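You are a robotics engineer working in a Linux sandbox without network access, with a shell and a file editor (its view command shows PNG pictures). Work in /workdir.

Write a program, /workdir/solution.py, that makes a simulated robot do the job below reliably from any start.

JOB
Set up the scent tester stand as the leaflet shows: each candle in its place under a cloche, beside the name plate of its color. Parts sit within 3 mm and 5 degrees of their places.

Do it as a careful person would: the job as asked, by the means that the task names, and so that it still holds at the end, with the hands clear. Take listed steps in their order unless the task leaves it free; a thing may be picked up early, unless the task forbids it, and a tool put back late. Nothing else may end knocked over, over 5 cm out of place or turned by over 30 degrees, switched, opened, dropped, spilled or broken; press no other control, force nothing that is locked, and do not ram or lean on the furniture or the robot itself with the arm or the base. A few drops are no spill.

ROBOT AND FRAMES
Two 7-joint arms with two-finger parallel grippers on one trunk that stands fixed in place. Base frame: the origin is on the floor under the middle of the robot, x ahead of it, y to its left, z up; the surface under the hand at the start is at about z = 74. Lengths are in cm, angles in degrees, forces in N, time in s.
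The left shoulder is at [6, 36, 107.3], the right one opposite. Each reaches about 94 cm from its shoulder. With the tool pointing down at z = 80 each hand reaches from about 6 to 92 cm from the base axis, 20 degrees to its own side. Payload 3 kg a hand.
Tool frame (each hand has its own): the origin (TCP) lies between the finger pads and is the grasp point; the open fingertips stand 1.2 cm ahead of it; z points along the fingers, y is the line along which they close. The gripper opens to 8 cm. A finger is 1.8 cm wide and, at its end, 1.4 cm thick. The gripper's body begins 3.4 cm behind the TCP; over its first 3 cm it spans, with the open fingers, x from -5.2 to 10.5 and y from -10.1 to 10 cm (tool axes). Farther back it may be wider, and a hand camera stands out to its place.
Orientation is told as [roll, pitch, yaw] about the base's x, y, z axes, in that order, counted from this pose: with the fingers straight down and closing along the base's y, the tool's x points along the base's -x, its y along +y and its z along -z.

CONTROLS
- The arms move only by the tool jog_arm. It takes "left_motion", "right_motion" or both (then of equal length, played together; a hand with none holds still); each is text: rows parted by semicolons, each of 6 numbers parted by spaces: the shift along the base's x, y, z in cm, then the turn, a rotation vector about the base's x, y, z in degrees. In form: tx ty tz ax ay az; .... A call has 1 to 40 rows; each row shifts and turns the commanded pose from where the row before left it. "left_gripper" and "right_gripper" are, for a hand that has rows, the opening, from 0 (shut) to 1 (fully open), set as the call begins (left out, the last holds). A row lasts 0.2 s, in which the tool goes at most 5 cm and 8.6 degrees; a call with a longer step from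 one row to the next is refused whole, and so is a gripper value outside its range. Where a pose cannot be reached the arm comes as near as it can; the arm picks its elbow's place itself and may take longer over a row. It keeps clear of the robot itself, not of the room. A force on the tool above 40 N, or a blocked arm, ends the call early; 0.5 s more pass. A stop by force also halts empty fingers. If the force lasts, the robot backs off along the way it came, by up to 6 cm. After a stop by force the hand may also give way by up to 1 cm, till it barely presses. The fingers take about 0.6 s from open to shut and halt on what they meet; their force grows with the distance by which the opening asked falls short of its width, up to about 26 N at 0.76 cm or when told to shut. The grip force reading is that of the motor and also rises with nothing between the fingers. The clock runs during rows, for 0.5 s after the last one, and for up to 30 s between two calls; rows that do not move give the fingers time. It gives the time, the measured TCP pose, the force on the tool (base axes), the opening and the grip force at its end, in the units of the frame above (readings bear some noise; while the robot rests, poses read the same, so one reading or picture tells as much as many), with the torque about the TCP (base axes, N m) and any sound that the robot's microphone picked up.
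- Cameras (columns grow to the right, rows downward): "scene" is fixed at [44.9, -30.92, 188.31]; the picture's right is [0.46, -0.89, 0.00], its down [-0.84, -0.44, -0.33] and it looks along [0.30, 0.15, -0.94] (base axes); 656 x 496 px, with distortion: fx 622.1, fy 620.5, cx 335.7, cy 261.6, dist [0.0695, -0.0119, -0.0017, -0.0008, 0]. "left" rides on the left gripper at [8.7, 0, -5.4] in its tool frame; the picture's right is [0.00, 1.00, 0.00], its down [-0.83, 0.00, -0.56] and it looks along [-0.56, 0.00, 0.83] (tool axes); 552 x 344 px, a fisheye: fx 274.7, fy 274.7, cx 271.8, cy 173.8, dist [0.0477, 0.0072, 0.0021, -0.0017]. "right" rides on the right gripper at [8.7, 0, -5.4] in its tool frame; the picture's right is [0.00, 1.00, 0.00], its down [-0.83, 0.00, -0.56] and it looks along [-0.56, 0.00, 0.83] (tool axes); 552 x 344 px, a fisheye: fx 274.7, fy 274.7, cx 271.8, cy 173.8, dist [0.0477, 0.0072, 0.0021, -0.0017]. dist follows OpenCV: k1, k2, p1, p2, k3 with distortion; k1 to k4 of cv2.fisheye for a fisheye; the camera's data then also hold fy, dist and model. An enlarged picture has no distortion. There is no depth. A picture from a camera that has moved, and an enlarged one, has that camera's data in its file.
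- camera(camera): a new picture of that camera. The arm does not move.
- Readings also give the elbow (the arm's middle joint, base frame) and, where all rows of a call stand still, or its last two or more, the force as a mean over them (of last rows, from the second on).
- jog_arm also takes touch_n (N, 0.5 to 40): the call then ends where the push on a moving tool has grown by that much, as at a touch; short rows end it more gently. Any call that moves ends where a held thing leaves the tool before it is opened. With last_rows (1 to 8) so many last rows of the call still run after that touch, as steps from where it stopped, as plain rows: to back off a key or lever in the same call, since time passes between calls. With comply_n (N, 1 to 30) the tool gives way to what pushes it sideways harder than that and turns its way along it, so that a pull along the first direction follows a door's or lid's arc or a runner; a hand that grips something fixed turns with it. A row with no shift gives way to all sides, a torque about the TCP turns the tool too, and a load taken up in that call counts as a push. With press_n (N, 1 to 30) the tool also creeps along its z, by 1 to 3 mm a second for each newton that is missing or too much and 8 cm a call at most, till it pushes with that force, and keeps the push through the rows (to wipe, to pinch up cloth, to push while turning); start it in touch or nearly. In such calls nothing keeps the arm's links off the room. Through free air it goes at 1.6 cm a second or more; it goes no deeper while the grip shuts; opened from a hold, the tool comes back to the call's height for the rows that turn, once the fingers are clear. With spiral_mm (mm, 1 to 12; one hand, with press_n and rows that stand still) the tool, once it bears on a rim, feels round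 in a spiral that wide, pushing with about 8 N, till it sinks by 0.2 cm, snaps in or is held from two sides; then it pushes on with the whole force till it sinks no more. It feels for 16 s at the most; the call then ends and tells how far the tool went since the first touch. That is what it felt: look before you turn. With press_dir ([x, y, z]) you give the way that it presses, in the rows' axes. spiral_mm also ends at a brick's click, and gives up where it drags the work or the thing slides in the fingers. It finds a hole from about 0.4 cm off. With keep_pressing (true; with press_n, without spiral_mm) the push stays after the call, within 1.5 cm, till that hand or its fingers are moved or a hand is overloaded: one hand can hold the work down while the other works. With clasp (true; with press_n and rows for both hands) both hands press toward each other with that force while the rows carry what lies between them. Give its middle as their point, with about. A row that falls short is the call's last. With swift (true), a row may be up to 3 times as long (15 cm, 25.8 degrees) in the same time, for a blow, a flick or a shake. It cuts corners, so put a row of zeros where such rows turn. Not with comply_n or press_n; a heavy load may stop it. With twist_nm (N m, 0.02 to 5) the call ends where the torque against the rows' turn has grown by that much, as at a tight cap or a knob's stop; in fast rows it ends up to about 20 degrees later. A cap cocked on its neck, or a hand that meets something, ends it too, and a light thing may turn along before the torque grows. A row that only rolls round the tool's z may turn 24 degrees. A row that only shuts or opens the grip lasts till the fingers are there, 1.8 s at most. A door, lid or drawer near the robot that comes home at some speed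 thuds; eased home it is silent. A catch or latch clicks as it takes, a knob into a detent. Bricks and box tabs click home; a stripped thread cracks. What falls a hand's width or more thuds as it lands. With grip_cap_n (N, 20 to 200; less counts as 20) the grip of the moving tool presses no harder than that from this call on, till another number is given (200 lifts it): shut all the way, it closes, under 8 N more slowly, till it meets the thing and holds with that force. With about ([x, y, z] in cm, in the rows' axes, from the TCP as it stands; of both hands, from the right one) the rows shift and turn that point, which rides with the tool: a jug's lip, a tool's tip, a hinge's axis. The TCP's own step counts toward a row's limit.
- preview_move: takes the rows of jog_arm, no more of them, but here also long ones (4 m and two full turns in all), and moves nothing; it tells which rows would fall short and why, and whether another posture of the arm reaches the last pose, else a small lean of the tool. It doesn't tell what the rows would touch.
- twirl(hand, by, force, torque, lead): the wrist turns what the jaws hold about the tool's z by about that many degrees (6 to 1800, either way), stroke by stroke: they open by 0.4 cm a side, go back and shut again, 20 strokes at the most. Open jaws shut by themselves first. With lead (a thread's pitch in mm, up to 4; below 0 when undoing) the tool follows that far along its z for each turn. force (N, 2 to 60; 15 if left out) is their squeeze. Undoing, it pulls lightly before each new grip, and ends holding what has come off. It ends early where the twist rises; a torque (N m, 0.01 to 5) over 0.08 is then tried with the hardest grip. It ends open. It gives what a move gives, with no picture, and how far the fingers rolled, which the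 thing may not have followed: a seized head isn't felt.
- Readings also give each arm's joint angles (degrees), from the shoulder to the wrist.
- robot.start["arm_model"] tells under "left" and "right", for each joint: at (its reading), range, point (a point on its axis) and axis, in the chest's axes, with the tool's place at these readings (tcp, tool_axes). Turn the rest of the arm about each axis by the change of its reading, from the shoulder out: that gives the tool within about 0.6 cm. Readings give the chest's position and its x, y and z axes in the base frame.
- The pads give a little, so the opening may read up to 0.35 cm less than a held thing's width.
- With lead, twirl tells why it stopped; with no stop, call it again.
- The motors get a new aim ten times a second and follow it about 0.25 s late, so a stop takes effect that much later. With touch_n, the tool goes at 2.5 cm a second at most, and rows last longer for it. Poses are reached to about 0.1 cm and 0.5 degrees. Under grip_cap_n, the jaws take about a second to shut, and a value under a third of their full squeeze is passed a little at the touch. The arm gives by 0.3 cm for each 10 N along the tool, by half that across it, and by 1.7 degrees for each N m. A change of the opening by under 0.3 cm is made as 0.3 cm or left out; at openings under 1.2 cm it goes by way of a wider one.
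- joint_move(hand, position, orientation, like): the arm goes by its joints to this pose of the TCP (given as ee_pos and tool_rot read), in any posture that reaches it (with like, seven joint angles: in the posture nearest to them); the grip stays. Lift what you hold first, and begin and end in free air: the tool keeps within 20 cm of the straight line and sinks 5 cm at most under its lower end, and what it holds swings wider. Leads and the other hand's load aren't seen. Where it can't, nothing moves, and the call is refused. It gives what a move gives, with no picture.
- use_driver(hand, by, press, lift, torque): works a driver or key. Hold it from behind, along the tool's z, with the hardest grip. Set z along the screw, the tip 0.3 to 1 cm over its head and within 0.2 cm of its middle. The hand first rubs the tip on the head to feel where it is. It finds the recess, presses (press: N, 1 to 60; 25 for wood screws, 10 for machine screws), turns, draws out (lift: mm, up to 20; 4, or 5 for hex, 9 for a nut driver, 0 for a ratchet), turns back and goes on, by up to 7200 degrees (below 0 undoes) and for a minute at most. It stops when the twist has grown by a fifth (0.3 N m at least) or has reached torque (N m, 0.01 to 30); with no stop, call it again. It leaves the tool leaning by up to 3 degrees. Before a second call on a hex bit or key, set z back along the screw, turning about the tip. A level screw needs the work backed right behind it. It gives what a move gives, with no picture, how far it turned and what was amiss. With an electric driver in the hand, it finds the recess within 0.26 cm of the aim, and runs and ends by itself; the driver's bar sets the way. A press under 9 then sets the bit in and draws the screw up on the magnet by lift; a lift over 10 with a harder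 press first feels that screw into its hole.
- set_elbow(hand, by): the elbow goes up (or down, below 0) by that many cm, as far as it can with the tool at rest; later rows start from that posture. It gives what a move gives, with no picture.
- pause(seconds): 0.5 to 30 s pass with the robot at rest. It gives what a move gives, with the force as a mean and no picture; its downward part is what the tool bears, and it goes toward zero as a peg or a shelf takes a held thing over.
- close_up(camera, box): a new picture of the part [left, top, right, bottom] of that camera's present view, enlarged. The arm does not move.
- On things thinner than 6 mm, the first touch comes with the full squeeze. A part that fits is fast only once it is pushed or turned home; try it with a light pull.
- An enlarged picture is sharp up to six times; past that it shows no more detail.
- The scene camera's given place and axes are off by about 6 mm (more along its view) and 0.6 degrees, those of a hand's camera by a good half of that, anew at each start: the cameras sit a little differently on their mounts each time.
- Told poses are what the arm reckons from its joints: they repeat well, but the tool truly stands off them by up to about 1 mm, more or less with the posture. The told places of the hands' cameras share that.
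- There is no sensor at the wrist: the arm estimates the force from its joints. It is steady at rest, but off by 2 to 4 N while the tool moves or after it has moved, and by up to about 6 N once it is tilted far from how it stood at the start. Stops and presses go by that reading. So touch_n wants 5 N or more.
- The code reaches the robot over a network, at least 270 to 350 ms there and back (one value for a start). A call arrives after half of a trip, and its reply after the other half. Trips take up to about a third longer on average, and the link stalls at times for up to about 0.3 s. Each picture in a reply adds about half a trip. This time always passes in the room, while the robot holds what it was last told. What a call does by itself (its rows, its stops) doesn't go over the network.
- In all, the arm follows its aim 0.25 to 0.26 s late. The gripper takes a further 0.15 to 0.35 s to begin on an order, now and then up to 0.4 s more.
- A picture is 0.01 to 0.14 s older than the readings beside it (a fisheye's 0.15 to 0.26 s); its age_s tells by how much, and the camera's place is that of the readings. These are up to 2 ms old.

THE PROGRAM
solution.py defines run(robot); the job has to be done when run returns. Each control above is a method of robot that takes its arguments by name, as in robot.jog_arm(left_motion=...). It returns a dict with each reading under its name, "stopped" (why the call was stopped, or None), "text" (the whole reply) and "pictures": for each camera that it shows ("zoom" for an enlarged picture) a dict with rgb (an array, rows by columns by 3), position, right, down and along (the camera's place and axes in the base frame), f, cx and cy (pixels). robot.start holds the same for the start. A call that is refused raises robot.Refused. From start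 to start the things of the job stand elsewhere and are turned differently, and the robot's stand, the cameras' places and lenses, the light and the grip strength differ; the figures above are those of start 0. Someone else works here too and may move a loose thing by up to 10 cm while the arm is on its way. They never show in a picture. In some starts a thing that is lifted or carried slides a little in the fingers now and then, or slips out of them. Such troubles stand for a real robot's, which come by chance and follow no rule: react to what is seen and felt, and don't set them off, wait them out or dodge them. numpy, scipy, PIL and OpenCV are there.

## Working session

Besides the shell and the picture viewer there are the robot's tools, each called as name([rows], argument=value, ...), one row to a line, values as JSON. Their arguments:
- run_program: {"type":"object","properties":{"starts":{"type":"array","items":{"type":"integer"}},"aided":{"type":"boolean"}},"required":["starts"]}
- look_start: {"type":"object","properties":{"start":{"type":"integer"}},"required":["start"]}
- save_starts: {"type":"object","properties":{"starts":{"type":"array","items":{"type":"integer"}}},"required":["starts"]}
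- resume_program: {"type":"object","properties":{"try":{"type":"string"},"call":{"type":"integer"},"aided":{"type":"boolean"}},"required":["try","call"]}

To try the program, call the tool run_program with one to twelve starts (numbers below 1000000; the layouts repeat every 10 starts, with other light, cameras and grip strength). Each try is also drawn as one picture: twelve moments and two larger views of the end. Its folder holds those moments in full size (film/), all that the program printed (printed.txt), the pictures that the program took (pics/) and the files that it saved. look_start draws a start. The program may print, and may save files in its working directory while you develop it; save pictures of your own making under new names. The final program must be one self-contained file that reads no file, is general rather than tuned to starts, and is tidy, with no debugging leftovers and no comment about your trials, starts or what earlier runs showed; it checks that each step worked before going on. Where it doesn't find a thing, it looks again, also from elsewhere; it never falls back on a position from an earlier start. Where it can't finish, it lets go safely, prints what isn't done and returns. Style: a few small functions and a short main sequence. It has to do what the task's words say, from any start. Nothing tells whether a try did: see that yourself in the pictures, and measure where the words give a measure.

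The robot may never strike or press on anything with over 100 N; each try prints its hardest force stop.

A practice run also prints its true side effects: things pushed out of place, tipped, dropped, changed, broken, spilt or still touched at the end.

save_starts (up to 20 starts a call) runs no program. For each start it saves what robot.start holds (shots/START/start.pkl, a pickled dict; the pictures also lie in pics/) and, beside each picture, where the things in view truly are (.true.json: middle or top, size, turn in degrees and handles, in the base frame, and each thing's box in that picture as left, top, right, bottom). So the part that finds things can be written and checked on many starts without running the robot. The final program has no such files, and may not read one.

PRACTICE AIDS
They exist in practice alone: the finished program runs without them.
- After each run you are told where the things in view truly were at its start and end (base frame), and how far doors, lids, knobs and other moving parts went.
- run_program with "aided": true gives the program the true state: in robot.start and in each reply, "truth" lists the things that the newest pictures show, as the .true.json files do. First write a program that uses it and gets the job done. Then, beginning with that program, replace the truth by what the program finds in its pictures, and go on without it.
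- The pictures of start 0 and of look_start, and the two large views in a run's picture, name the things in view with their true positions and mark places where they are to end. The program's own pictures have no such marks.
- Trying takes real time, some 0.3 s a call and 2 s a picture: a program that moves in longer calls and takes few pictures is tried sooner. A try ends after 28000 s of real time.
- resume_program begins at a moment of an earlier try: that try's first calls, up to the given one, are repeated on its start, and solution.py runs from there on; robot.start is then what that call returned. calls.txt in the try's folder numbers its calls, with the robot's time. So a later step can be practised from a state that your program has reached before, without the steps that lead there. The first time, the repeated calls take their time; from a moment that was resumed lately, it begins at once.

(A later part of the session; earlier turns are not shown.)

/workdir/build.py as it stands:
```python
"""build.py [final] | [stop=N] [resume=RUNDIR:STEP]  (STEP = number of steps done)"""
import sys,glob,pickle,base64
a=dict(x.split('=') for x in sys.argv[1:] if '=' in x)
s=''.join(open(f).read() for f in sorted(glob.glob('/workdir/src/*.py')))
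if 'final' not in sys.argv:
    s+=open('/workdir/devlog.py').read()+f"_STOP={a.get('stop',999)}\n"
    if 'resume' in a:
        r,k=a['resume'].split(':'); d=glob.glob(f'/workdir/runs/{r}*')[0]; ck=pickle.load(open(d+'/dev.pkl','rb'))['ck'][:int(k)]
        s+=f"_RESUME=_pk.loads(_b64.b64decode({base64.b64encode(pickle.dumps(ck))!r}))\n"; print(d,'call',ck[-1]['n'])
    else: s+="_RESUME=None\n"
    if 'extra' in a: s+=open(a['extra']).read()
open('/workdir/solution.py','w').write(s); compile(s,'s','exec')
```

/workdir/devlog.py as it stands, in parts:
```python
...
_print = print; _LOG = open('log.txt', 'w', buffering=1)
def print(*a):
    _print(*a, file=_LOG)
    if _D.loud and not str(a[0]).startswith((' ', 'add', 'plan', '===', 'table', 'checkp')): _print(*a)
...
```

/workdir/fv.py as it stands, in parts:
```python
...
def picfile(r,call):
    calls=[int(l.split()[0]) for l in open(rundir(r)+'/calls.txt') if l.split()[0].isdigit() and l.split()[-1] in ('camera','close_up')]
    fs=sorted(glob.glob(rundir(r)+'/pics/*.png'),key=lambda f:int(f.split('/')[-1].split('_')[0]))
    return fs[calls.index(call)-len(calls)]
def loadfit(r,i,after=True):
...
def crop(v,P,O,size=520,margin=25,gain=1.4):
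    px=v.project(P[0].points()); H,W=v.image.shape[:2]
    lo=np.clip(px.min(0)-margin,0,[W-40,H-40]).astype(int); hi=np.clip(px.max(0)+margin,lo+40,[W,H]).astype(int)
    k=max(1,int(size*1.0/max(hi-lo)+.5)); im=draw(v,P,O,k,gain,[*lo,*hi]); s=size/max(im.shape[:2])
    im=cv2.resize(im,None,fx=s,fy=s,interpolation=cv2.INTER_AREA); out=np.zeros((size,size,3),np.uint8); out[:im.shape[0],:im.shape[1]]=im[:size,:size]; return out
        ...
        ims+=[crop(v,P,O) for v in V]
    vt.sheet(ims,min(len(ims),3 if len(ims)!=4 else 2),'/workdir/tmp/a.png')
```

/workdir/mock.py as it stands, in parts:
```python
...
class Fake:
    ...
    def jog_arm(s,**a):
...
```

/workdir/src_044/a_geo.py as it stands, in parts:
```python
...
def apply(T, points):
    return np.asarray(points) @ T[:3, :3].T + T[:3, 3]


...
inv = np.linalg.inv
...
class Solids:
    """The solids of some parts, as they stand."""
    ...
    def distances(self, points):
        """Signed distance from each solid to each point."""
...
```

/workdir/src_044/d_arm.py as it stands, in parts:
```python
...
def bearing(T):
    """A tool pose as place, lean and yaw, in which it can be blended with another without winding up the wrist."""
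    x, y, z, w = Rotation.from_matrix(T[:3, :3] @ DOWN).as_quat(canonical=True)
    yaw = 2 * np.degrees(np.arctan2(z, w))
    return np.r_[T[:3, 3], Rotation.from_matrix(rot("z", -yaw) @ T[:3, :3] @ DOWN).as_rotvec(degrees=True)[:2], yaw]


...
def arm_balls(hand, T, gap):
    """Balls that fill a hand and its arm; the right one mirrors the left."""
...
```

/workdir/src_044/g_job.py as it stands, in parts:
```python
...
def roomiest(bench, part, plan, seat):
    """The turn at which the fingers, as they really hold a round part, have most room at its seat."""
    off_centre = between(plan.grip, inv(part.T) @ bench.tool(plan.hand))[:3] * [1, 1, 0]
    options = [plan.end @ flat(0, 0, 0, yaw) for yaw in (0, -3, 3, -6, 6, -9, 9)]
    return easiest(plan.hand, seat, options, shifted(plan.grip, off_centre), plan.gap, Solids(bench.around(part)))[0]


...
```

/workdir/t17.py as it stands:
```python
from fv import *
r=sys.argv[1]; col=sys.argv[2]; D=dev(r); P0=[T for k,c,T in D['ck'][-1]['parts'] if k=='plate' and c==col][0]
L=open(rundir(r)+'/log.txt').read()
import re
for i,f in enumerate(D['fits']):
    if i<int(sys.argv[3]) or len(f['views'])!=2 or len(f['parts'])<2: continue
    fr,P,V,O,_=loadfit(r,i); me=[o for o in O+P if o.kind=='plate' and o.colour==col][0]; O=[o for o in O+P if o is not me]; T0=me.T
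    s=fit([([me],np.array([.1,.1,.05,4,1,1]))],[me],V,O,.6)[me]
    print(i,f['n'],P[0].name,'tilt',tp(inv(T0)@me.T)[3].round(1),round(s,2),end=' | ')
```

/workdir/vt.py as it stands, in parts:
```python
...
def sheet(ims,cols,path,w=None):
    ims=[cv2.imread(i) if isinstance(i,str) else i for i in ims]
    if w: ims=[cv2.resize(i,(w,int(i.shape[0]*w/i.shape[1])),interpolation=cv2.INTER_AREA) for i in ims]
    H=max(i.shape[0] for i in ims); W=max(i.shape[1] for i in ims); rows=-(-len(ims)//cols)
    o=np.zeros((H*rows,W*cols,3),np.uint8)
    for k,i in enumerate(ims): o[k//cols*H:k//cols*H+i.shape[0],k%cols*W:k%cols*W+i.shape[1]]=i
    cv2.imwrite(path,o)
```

```bash
cd /workdir; awk '/step 18/{f=1} /install cup/{f=0} f' runs/044_start259/log.txt | grep "^     #\|  view\|way\|=== " | cut -c1-170; ls runs/044_start259/pics | tail -64 | grep png | tr '\n' ' '; sed -n 460,482p runs/044_start259/calls.txt | tr '\n' ';'; cat fv.py | head -30
```

```text
=== step 18 install cloche call 436 t=1213 cpu=240
     #437 q l [ 10.  -3. -30. 120.  -2.  62. -19.] at [ 56.  55. 108.   0.   0.   0.]
     #438 q r [ 19.  35. -29.  96.  21.  54. -19.] at [ 73. -43.  92.   0.   0.   1.]
   way cloche foot z [ 4  5  8 14 20 22 21 16] 0.3s
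     #445 q r [ 33.  28. -25.  99.  15.  57. -12.] at [ 71. -23.  96.   1.   1.  14.]
  view cloche left eye [ 5. 29. 18.] [  74.   -4.  105.    0.  -40. -100.]
     #446 q l [ 23.  43.  -1.  64.  43.  69. -92.] at [  74.   -4.  105.    0.  -40. -100.]
=== step 19 install cloche call 459 t=1275 cpu=245
     #460 q l [  6.  -3. -27. 120.  -1.  62. -20.] at [ 56.  55. 108.   0.   0.   0.]
     #461 q r [ 24.  15. -38. 128.  14.  41.  -8.] at [ 59. -49.  92.   0.   0. -15.]
   way cloche foot z [ 4  5  6  8 11 16 19 20 18 18 17 16] 0.7s
     #468 q r [ 41.  38. -22.  83.  16.  62.  17.] at [71. -6. 96.  1.  1. -1.]
  view cloche left eye [-5. 29. 18.] [ 67.  13. 105.  -0. -40. -80.]
     #469 q l [ 28.  14. -16. 109.  53.  53. -99.] at [ 67.  13. 105.  -0. -40. -80.]
487_zoom.png 490_right.png 496_right.png 499_right.png 500_zoom.png 502_right.png 503_zoom.png 506_right.png 507_zoom.png 510_right.png 511_zoom.png 514_right.png 520_right.png 523_right.png 524_zoom.png 526_right.png 527_zoom.png 530_right.png 531_zoom.png 534_right.png 535_zoom.png 538_right.png 543_right.png 547_right.png 548_zoom.png 550_right.png 551_zoom.png 554_right.png 555_zoom.png 558_right.png 559_zoom.png 565_scene.png 460 1287.0 s jog_arm;461 1291.0 s jog_arm;462 1291.3 s camera;463 1294.3 s jog_arm;464 1298.0 s jog_arm;465 1299.9 s jog_arm;466 1302.8 s jog_arm;467 1303.2 s camera;468 1312.2 s jog_arm;469 1318.4 s jog_arm;470 1318.7 s camera;471 1319.2 s close_up;472 1322.0 s jog_arm;473 1322.4 s camera;474 1323.0 s close_up;475 1324.5 s jog_arm;476 1330.4 s jog_arm;477 1330.8 s camera;478 1331.3 s close_up;479 1334.6 s jog_arm;480 1338.9 s jog_arm;481 1339.3 s camera;482 1339.8 s close_up;"""fv.py RUN fitindex... : draws fits (after); library: loadfit(run,i)"""
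from dv import *
def rundir(r): return sorted(glob.glob(f'/workdir/runs/{r}*'))[0]
_C={}
def dev(r):
    if r not in _C: _C[r]=pickle.load(open(rundir(r)+'/dev.pkl','rb'))
    return _C[r]
def unl(p): return Part(p[0],p[2].copy(),p[1],Shape(p[3]) if p[3] is not None else None)
def picfile(r,call):
    calls=[int(l.split()[0]) for l in open(rundir(r)+'/calls.txt') if l.split()[0].isdigit() and l.split()[-1] in ('camera','close_up')]
    fs=sorted(glob.glob(rundir(r)+'/pics/*.png'),key=lambda f:int(f.split('/')[-1].split('_')[0]))
    return fs[calls.index(call)-len(calls)]
def loadfit(r,i,after=True):
    f=dev(r)['fits'][i]; V=[]
    for k,(h,lens,T,scr) in enumerate(f['views']):
        fn=picfile(r,lens['call'])
        v=View(h,dict(lens,rgb=cv2.imread(fn)[:,:,::-1].copy()),screens=[unl(p) for p in scr]); v.T=(f['vafter'][k] if after else T).copy(); V.append(v)
    P=[unl(p) for p in f['parts']]
    if after:
        for p,T in zip(P,f['after']): p.T=T.copy()
    fr=[([P[j] if t=='p' else V[j] for t,j in x[0]],*x[1:]) for x in f['freedoms']]
    return fr,P,V,[unl(p) for p in f['others']],f['reach']
def crop(v,P,O,size=520,margin=25,gain=1.4):
    px=v.project(P[0].points()); H,W=v.image.shape[:2]
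    lo=np.clip(px.min(0)-margin,0,[W-40,H-40]).astype(int); hi=np.clip(px.max(0)+margin,lo+40,[W,H]).astype(int)
    k=max(1,int(size*1.0/max(hi-lo)+.5)); im=draw(v,P,O,k,gain,[*lo,*hi]); s=size/max(im.shape[:2])
    im=cv2.resize(im,None,fx=s,fy=s,interpolation=cv2.INTER_AREA); out=np.zeros((size,size,3),np.uint8); out[:im.shape[0],:im.shape[1]]=im[:size,:size]; return out
if __name__=='__main__':
    ims=[]
    for i in sys.argv[2:]:
```

```bash
cd /workdir; python - <<'E'
import cv2,numpy as np
d='runs/044_start259/pics/'
fs=['530_right','534_right','535_zoom','543_right','547_right','548_zoom']
fs=['506_right','507_zoom','510_right','511_zoom','523_right','524_zoom','526_right','530_right','534_right']
ims=[]
for f in fs:
    im=cv2.imread(d+f+'.png'); s=min(440/im.shape[1],300/im.shape[0]); im=cv2.resize(im,None,fx=s,fy=s,interpolation=cv2.INTER_AREA); o=np.zeros((300,440,3),np.uint8); o[:im.shape[0],:im.shape[1]]=im[:300,:440]; cv2.putText(o,f,(5,15),0,.5,(0,255,255)); ims.append(np.clip(o*1.3,0,255).astype(np.uint8))
cv2.imwrite('tmp/a.png',np.vstack([np.hstack(ims[i:i+3]) for i in (0,3,6)]))
E
python - <<'E'
import sys; sys.argv=['x']
exec(open('/workdir/fv.py').read().split("if __name__")[0])
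print([(c,picfile('044_start259',c)[-14:]) for c in (447,448,458,459,462,467,470,471,473,477,481)])
E
```

```text
[(447, '/499_right.png'), (448, 's/500_zoom.png'), (458, '/510_right.png'), (459, 's/511_zoom.png'), (462, '/514_right.png'), (467, '/520_right.png'), (470, '/523_right.png'), (471, 's/524_zoom.png'), (473, '/526_right.png'), (477, '/530_right.png'), (481, '/534_right.png')]
```

View /workdir/tmp/a.png

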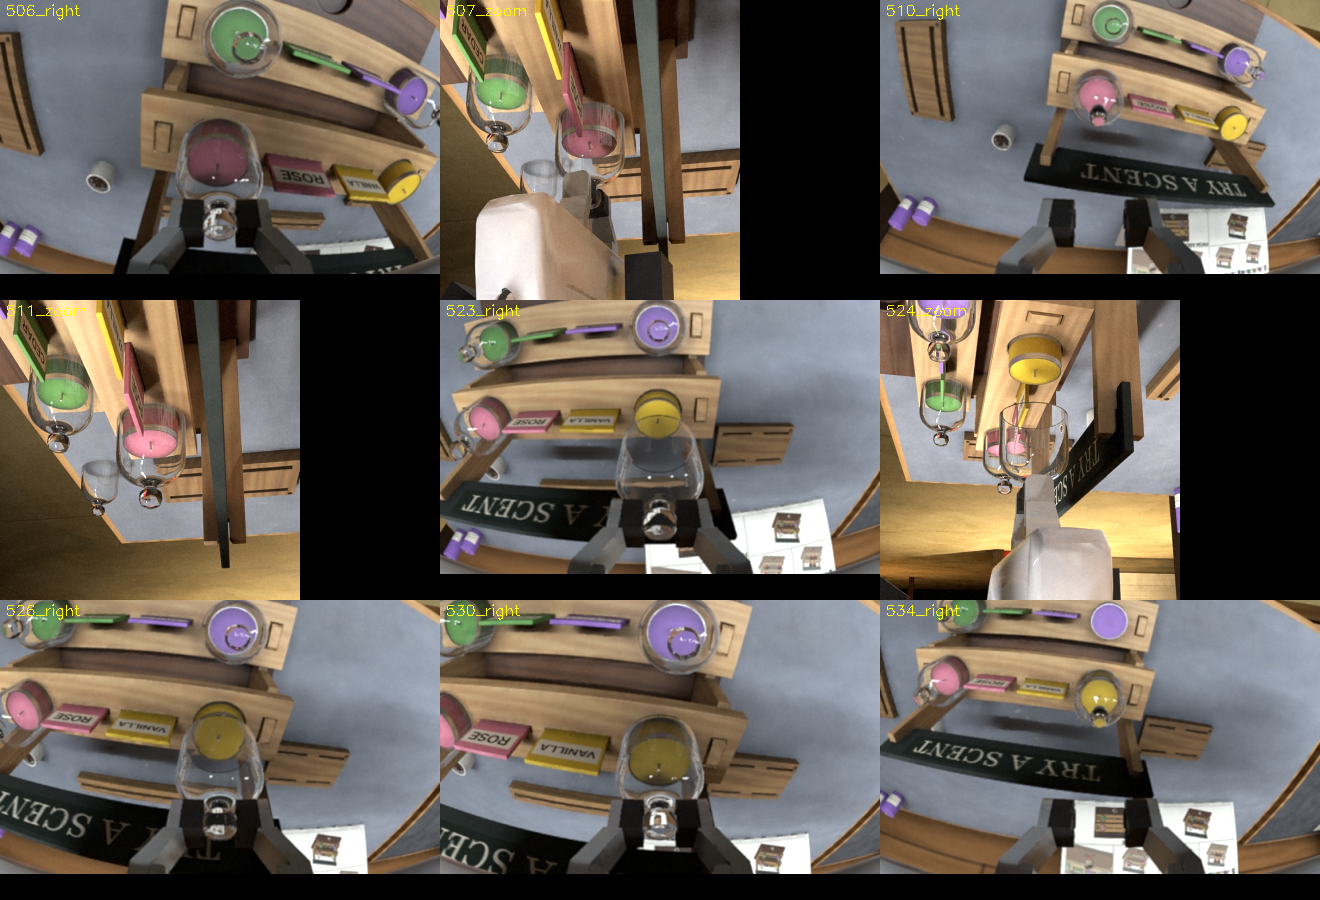

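```bash
cd /workdir; python - <<'E'
import cv2,numpy as np
d='runs/044_start259/pics/'
fs=['527_zoom','531_zoom','535_zoom']
ims=[]
for f in fs:
    im=cv2.imread(d+f+'.png'); s=min(400/im.shape[1],500/im.shape[0]); im=cv2.resize(im,None,fx=s,fy=s,interpolation=cv2.INTER_AREA); o=np.zeros((500,400,3),np.uint8); o[:im.shape[0],:im.shape[1]]=im[:500,:400]; cv2.putText(o,f,(5,15),0,.5,(0,255,255)); ims.append(o)
cv2.imwrite('tmp/a.png',np.hstack(ims))
E
ls runs/044_start259/pics | grep -v png | tail -3; ls runs/044_start259/film; grep -c "Trying again" runs/044_*/log.txt | tr '\n' ' '; grep -h "SOUND" runs/044_*/log.txt runs/038_*/log.txt | sed 's/.*SOUND//' | sort | uniq -c
```

```text
558_right.json
559_zoom.json
565_scene.json
00_0s.png
01_46s.png
02_86s.png
03_166s.png
04_244s.png
05_364s.png
06_460s.png
07_638s.png
08_896s.png
09_1111s.png
10_1303s.png
11_1419s.png
runs/044_start250/log.txt:1 runs/044_start251/log.txt:1 runs/044_start252/log.txt:0 runs/044_start253/log.txt:1 runs/044_start254/log.txt:9 runs/044_start255/log.txt:0 runs/044_start256/log.txt:1 runs/044_start257/log.txt:0 runs/044_start258/log.txt:1 runs/044_start259/log.txt:0 runs/044_start260/log.txt:0 runs/044_start261/log.txt:1       1  ['heard: thud']
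```

View /workdir/tmp/a.png

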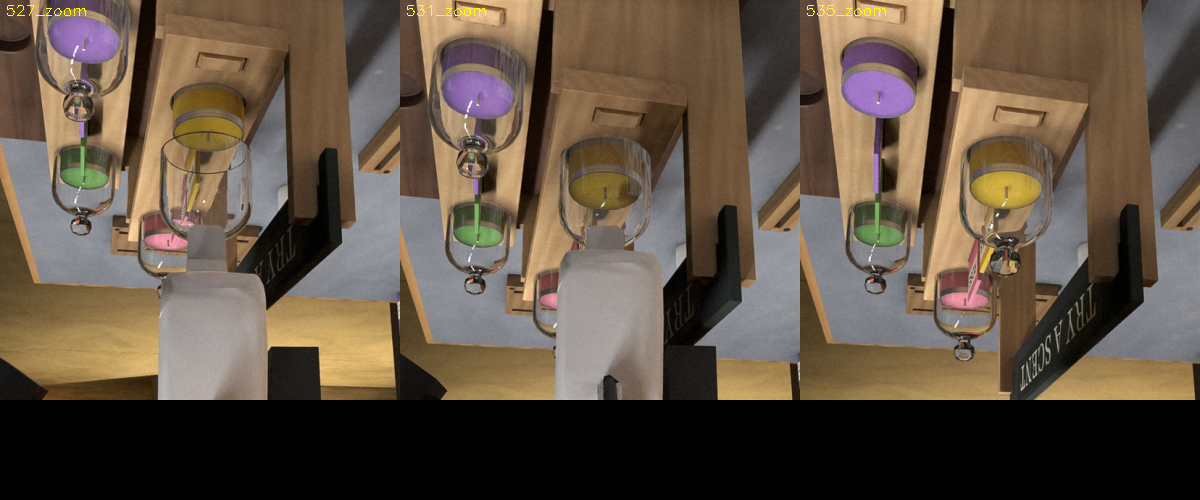

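```bash
cd /workdir; grep -n "=== step\|^plan green\|^plan purple" runs/044_start260/log.txt | sed -n 9,24p | cut -c1-220; awk '/install green plate/{f=1} /install pink plate/{f=0} f' runs/044_start260/log.txt | grep "measure\|jog\|STOP" | sed 's/moved \[[^]]*\]//' | cut -c1-170; python t17.py 044_start260 green 95
```

```text
200:=== step 8 install green plate call 176 t=515 cpu=172
202:plan green plate ->[ 64.02 -16.66  78.8 ] left cost 5.33 (90.0, 4.4, 0.0, 0.0, 1.8, 2.7, 0.0) tool0 [ 84.45   5.49  77.7    0.   -18.     0.71] tool1 [ 63.99 -16.66  82.02   0.1  -18.53  -1.27] 0.0s
225:=== step 9 install purple plate call 200 t=576 cpu=174
227:plan purple plate ->[ 64.13 -11.14  78.91] left cost 3.98 (0.0, 0.3, 0.0, 0.0, 1.8, 2.7, 0.0) tool0 [ 79.43   5.71  77.48  -0.01   0.01 -89.53] tool1 [ 64.11 -11.14  81.91   0.25   0.09 -91.37] 0.1s
253:=== step 10 install pink plate call 223 t=638 cpu=176
278:=== step 11 install yellow plate call 246 t=699 cpu=178
302:=== step 12 install green candle call 269 t=754 cpu=181
303:plan green candle ->[ 63.85 -22.17  79.07] right cost 3.27 (0.0, 3.8, 0.0, 0.0, 1.2, 1.5, 0.0) tool0 [61.32 12.2  76.28  0.01 -0.02 44.65] tool1 [ 63.84 -22.18  81.47   0.02  -0.22  28.58] 0.7s
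330:=== step 13 install purple candle call 295 t=828 cpu=195
331:plan purple candle ->[64.31 -5.53 79.11] left cost 3.58 (0.0, 3.8, 0.0, 0.0, 1.2, 1.5, 0.0) tool0 [75.19  9.07 76.27  0.04 -0.03 29.76] tool1 [ 64.3   -5.53  81.51   0.04  -0.16 -31.38] 0.7s
354:=== step 14 install pink candle call 318 t=892 cpu=201
380:=== step 15 install yellow candle call 345 t=984 cpu=212
404:=== step 16 install cloche call 371 t=1059 cpu=219
430:=== step 17 install cloche call 397 t=1126 cpu=222
454:=== step 18 install cloche call 420 t=1184 cpu=226
477:=== step 19 install cloche call 443 t=1247 cpu=231
    #181 jog l [84.47, 5.51, 77.74] F [-1.6, 0.6, 1.4] gap 5.17 0.2
    #182 jog l [84.47, 5.51, 77.75] F [-1.6, 0.7, 1.6] gap 4.41 19.1
  #184 f90 measure green plate at [ 84.71   5.58  78.61  -0.04   0.25 -89.94]  sh 0.75 gap 4.41 dT=[0.21 0.07 0.01] dyaw=0.1 tilt=0
  #189 f91 measure green plate at [ 63.86 -16.7   82.09   0.21  -0.45 -90.93]  sh 0.69 0.65 0.72 gap 4.41 dT=[0.05 0.11 0.09] dyaw=0.1 tilt=1
    #190 jog l [64.01, -16.77, 83.35] F [-0.7, -0.6, 0.8] gap 4.41 19.6
  #192 f92 measure green plate at [ 64.08 -16.75  80.26   0.67   0.07 -91.26]  sh 0.75 0.62 0.72 gap 4.41 dT=[0.05 0.05 0.06] dyaw=0.7 tilt=1
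    #194 jog l [63.96, -16.79, 82.09] F [-0.3, -1.7, 3.4] gap 4.41 19.5
   #194 STOP stopped in row 12 (left hand): the force on the tool changed by as much as was asked; the  [63.96, -16.79, 82.09] [-0.3, -1.7, 3.4]
  #196 f93 measure green plate at [ 64.05 -16.76  78.95   0.68   0.58 -91.67]  sh 0.68 0.62 0.69 gap 4.41 dT=[0.13 0.02 0.05] dyaw=0.3 tilt=1
  #200 f94 measure green plate at [ 64.02 -16.76  78.94  -0.15  -0.09 -91.36]  sh 0.79 0.61 0.75 gap 5.21 dT=[0.02 0.05 0.04] dyaw=0.6 tilt=0
    #205 jog l [79.36, 5.49, 77.44] F [0.0, 0.9, 1.8] gap 2.02 0.0
    #206 jog l [79.36, 5.48, 77.46] F [-0.1, 1.3, 2.1] gap 0.29 25.1
  #208 f100 measure purple plate at [ 79.27   5.32  78.5    0.12  -0.04 -89.97]  sh 0.80 gap 0.29 dT=[-0.03 -0.18 -0.1 ] dyaw=0.0 tilt=0
  #212 f101 measure purple plate at [ 64.15 -10.96  82.33   0.19   0.47 -91.41]  sh 0.83 0.63 0.80 gap 0.29 dT=[0.04 0.03 0.03] dyaw=0.6 tilt=0
    #213 jog l [64.11, -11.12, 83.06] F [-1.1, -1.7, 0.8] gap 0.29 25.0
  #215 f102 measure purple plate at [ 64.07 -11.    80.22  -0.07  -0.05 -91.34]  sh 0.83 0.65 0.74 gap 0.29 dT=[0.07 0.1  0.02] dyaw=0.7 tilt=0
    #217 jog l [64.15, -11.29, 81.79] F [-2.0, 1.4, 8.0] gap 0.29 25.1
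  #219 f103 measure purple plate at [ 64.12 -11.22  78.91   0.44  -0.46 -91.53]  sh 0.84 0.60 0.76 gap 0.29 dT=[0.01 0.1  0.01] dyaw=0.5 tilt=0
  #223 f104 measure purple plate at [ 64.07 -11.17  78.92  -0.17   0.08 -91.53]  sh 0.74 0.63 0.79 gap 1.99 dT=[-0.02  0.13  0.02] dyaw=0.5 tilt=0
101 212 purple plate tilt 0.3 0.82 | 102 215 purple plate tilt 1.0 0.8 | 103 219 purple plate tilt 1.1 0.85 | 104 223 purple plate tilt -0.4 0.78 | 107 235 pink plate tilt 0.0 0.83 | 108 238 pink plate tilt 0.0 0.82 | 109 242 pink plate tilt 0.3 0.82 | 110 246 pink plate tilt 0.0 0.79 | 114 258 yellow plate tilt -0.1 0.78 | 115 261 yellow plate tilt -0.1 0.76 | 116 265 yellow plate tilt 0.2 0.74 | 117 269 yellow plate tilt 0.6 0.75 | 123 284 green candle tilt 0.2 0.8 | 124 287 green candle tilt -2.1 0.81 | 125 291 green candle tilt -5.4 0.85 | 126 295 green candle tilt -7.0 0.76 | 129 307 purple candle tilt -5.5 0.76 | 130 310 purple candle tilt -5.6 0.77 | 131 314 purple candle tilt -5.7 0.77 | 132 318 purple candle tilt -5.7 0.68 | 136 334 pink candle tilt -6.6 0.73 | 137 337 pink candle tilt -6.5 0.78 | 138 341 pink candle tilt -6.5 0.79 | 139 345 pink candle tilt -6.6 0.76 | 142 360 yellow candle tilt -5.5 0.68 | 143 363 yellow candle tilt 0.7 0.66 | 144 367 yellow candle tilt -5.5 0.75 | 145 371 yellow candle tilt -6.2 0.67 | 151 386 cloche tilt -5.8 0.7 | 152 389 cloche tilt -6.3 0.76 | 153 393 cloche tilt -6.1 0.76 | 154 397 cloche tilt -6.6 0.75 | 159 409 cloche tilt -6.1 0.7 | 160 412 cloche tilt -6.2 0.67 | 161 416 cloche tilt -5.7 0.75 | 162 420 cloche tilt -5.3 0.7 | 166 432 cloche tilt 4.9 0.61 | 167 435 cloche tilt -6.7 0.72 | 168 439 cloche tilt -6.6 0.79 | 169 443 cloche tilt -6.4 0.71 | 172 455 cloche tilt -2.2 0.61 | 173 458 cloche tilt -4.1 0.67 | 174 462 cloche tilt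 -3.6 0.71 | 175 466 cloche tilt -2.4 0.67 | 178 479 cup tilt -4.8 0.78 | 179 482 cup tilt -4.9 0.82 | 180 486 cup tilt -4.8 0.82 | 181 490 cup tilt -4.8 0.74 | 
```

```bash
cd /workdir; sed -n 302,329p runs/044_start260/log.txt | grep -v "refit\|err" | cut -c1-200; cat > t18.py <<'E'
from fv import *
r='044_start260'; ims=[]
for i in (123,124,125):
    fr,P,V,O,_=loadfit(r,i); pl=[o for o in O if o.kind=='plate' and o.colour=='green'][0]
    h=V[0].screens[1]; B=arm_balls('right',h.T,3.8); d=Solids([pl]).distances(B[:,:3])[0]-B[:,3]; j=d.argmin()
    print(i,bearing(h.T),'room',d.min().round(2),apply(inv(h.T),B[j,:3]).round(1),B[j,3],'in plate',apply(inv(pl.T),B[j,:3]).round(2),'candle in tool',apply(inv(h.T),P[0].T[:3,3]).round(2))
    ims+=[crop(v,[pl,h],O+P,size=430,margin=60) for v in V]
vt.sheet(ims[::2]+ims[1::2],3,'/workdir/tmp/a.png')
E
python t18.py
```

```text
=== step 12 install green candle call 269 t=754 cpu=181
plan green candle ->[ 63.85 -22.17  79.07] right cost 3.27 (0.0, 3.8, 0.0, 0.0, 1.2, 1.5, 0.0) tool0 [61.32 12.2  76.28  0.01 -0.02 44.65] tool1 [ 63.84 -22.18  81.47   0.02  -0.22  28.58] 0.7s
  #272 UNWIND left [34.5, -4.2, -54.2, 120.1, -3.8, 62.6, -17.8] -> [2.6, -3.0, -23.0, 120.4, -1.5, 62.1, -19.5]
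     #273 q l [  3.  -2. -23. 120.  -1.  62. -20.] at [ 56.  55. 108.   0.   0.   0.]
     #274 q r [ 50.  46. -12.  79.  10.  56.  -8.] at [61. 12. 88.  0. -0. 45.]
    #277 jog r [61.59, 12.45, 76.29] F [-0.3, 1.2, 1.9] gap 4.77 0.0
    #278 jog r [61.59, 12.45, 76.31] F [-0.4, 1.1, 2.0] gap 3.7 19.7
  #280 f122 measure green candle at [61.47 12.4  77.95  0.15  0.66 44.32] moved [-0.11 -0.01  0.04 -0.28  0.65  0.02] sh 0.79 gap 3.7 dT=[ 0.18  0.31 -0.05] dyaw=0.0 tilt=0
   way green candle foot z [ 4  9 11 12 12 13 13 12 12  8] 0.5s
     #281 q r [ 33.  28. -19. 118.  16.  35. -26.] at [ 64. -22.  85.  -0.  -1.  29.]
  view green candle left eye [ 4. 25. 23.] [  66.   -7.  101.    0.  -25. -100.]
     #282 q l [ 24.  34.  10.  83.  22.  56. -80.] at [  66.   -7.  101.    0.  -25. -100.]
  #284 f123 measure green candle at [ 63.69 -22.25  82.31  -0.33  -0.07  28.53] moved [-0.16 -0.1   0.16 -0.41 -0.03  0.01] sh 0.78 0.71 0.79 gap 3.7 dT=[0.09 0.16 0.11] dyaw=0.0 tilt=1
    #285 jog r [64.18, -22.12, 82.39] F [0.4, 0.1, 1.2] gap 3.7 19.1
  #287 f124 measure green candle at [ 63.94 -22.12  80.17   0.31  -0.2   22.86] moved [ 0.01  0.03 -0.02  0.29  0.19  0.03] sh 0.78 0.71 0.81 gap 3.7 dT=[0.14 0.17 0.07] dyaw=0.0 tilt=1
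    #289 jog r [64.18, -22.11, 81.43] F [0.7, 0.7, 1.9] gap 3.7 19.5
   #289 STOP stopped in row 9 (right hand): the force on the tool changed by as much as was asked; the  [64.18, -22.11, 81.43] [0.7, 0.7, 1.9]
  #291 f125 measure green candle at [ 63.94 -22.14  79.19  -0.59   0.09  22.58] moved [-0.   -0.02 -0.02 -0.8   0.09  0.02] sh 0.73 0.73 0.80 gap 3.7 dT=[0.14 0.17 0.09] dyaw=0.0 tilt=0
  #295 f126 measure green candle at [ 63.87 -22.19  79.11  -0.14  -0.   -91.34] moved [-0.08 -0.07 -0.01  0.01  0.28  0.03] sh 0.64 0.64 0.75 gap 4.6 dT=[0.07 0.11 0.01] dyaw=0.0 tilt=0
123 [ 63.94  -22.17   84.51   -0.2    -0.9    28.498] room 0.84 [-0.6  3.   0.9] 0.3 in plate [ 2.53 -0.99  4.7 ] candle in tool [0.29 0.06 2.19]
124 [ 64.18  -22.12   82.39    0.1    -1.1    22.801] room 0.09 [-0.6  3.   0.9] 0.3 in plate [ 2.38 -0.49  2.59] candle in tool [0.27 0.09 2.21]
125 [ 64.18  -22.11   81.43   -0.1    -1.2    22.499] room 0.07 [-0.6  3.1  0.9] 0.3 in plate [ 2.4  -0.46  1.62] candle in tool [0.28 0.06 2.23]
```

View /workdir/tmp/a.png

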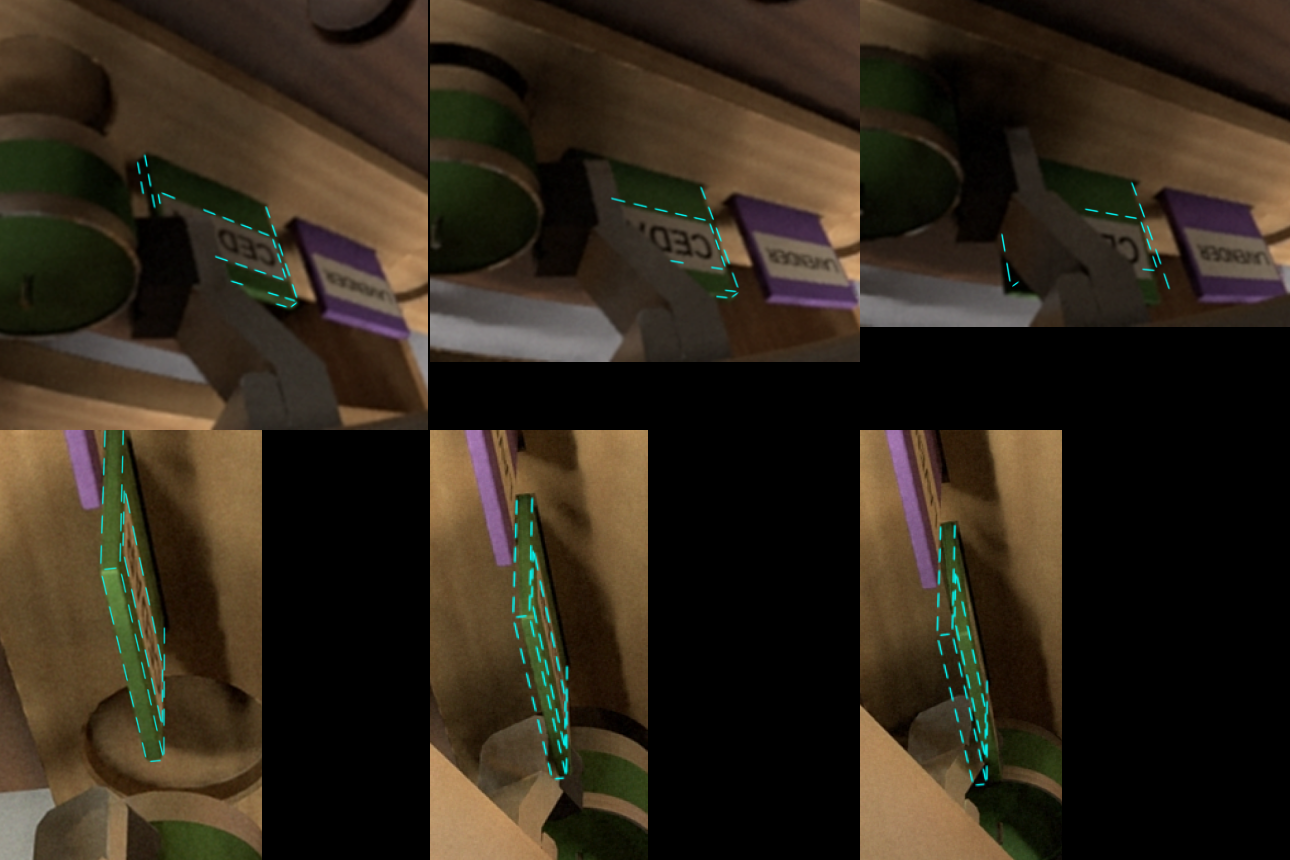

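```bash
cd /workdir
cat > xr.py <<'E'

def run(robot):
    def say(tag, key):
        r = robot.camera(camera='scene'); t = r['truth']; t = t['things'] if isinstance(t, dict) else t
        _print(tag, round(r['t'], 1), r.get('text', '').count('thud'), [(x['centre'], x['tilt']) for x in t if key in x['name']])
    still = lambda n: ';'.join(['0 0 0 0 0 0'] * n)
    say('start', 'cloche')
    for k in range(3):
        robot.jog_arm(right_motion=still(2)); say('still', 'cloche')
    robot.jog_arm(right_motion=still(1), right_gripper=2.34 / 8); say('open', 'cloche')
    for k in range(3): say('after', 'cloche')
E
python build.py extra=xr.py
```

```text
(no output)
```

resume_program(try="044_start259", call=478, aided=true)

```text
start 259: the program crashed; ended at 1332 s after 1 calls; force stops 0; side effects: bar cloche on the floor; bar cloche is still touched; picture: runs/045_start259/film.png
truly, at the start (base frame, cm): walnut stand base middle [75.6, -14.5, 74.8], turned -88.0 degrees; stepped side middle [75.4, -49.3, 83.5], turned -90.0 degrees; stepped side middle [75.4, -55.7, 83.5], turned -90.0 degrees; tester tier middle [74.4, 20.2, 74.6], turned 0.0 degrees; tester tier middle [73.4, 32.6, 74.6], turned -175.0 degrees; header board middle [90.9, -14.0, 76.9], turned -90.0 degrees; purple tester candle middle [66.8, 12.5, 75.2], turned -75.0 degrees; glass cloche middle [59.5, -30.0, 77.2], turned 178.0 degrees; purple name plate middle [79.3, 5.5, 76.6], turned -90.0 degrees; green tester candle middle [60.5, 13.0, 75.2], turned -163.0 degrees; glass cloche middle [61.6, -38.9, 77.2], turned 79.0 degrees; green name plate middle [84.5, 5.5, 76.6], turned -90.0 degrees; yellow tester candle middle [65.0, 6.2, 75.2], turned -101.0 degrees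; glass cloche middle [75.1, -34.6, 77.2], turned -75.0 degrees; yellow name plate middle [79.3, 12.1, 76.6], turned -90.0 degrees; pink tester candle middle [71.3, 6.0, 75.2], turned -67.0 degrees
truly, at the end (base frame, cm): walnut stand base middle [66.9, -14.5, 74.8], turned -91.0 degrees; stepped side middle [69.2, -2.5, 83.5], turned -91.0 degrees; stepped side middle [68.9, -26.5, 83.5], turned -91.0 degrees; tester tier middle [64.0, -14.5, 79.1], turned -91.0 degrees; tester tier middle [70.8, -14.6, 83.9], turned 89.0 degrees; header board middle [75.5, -14.6, 91.7], turned -91.0 degrees; purple tester candle middle [64.1, -6.2, 80.3], turned -94.0 degrees; glass cloche middle [70.9, -6.3, 87.8], turned -174.0 degrees; purple name plate middle [64.0, -11.8, 80.9], turned -91.0 degrees; green tester candle middle [63.9, -22.9, 80.3], turned 177.0 degrees; glass cloche middle [61.9, -3.9, 83.7], turned 121.0 degrees; green name plate middle [64.0, -17.3, 80.9], turned -91.0 degrees; yellow tester candle middle [70.9, -6.3, 85.1], turned -73.0 degrees; glass cloche middle [63.9, -22.8, 82.9], turned -136.0 degrees; yellow name plate middle [70.8, -11.8, 85.7], turned -92.0 degrees; pink tester candle middle [70.6, -22.9, 85.1], turned 22.0 degrees
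Traceback (most recent call last):
  File "solution.py", line 1538, in run
    say('start', 'cloche')
    ~~~^^^^^^^^^^^^^^^^^^^
  File "solution.py", line 1536, in say
    _print(tag, round(r['t'], 1), r.get('text', '').count('thud'), [(x['centre'], x['tilt']) for x in t if key in x['name']])
                      ~^^^^^
KeyError: 't'
```

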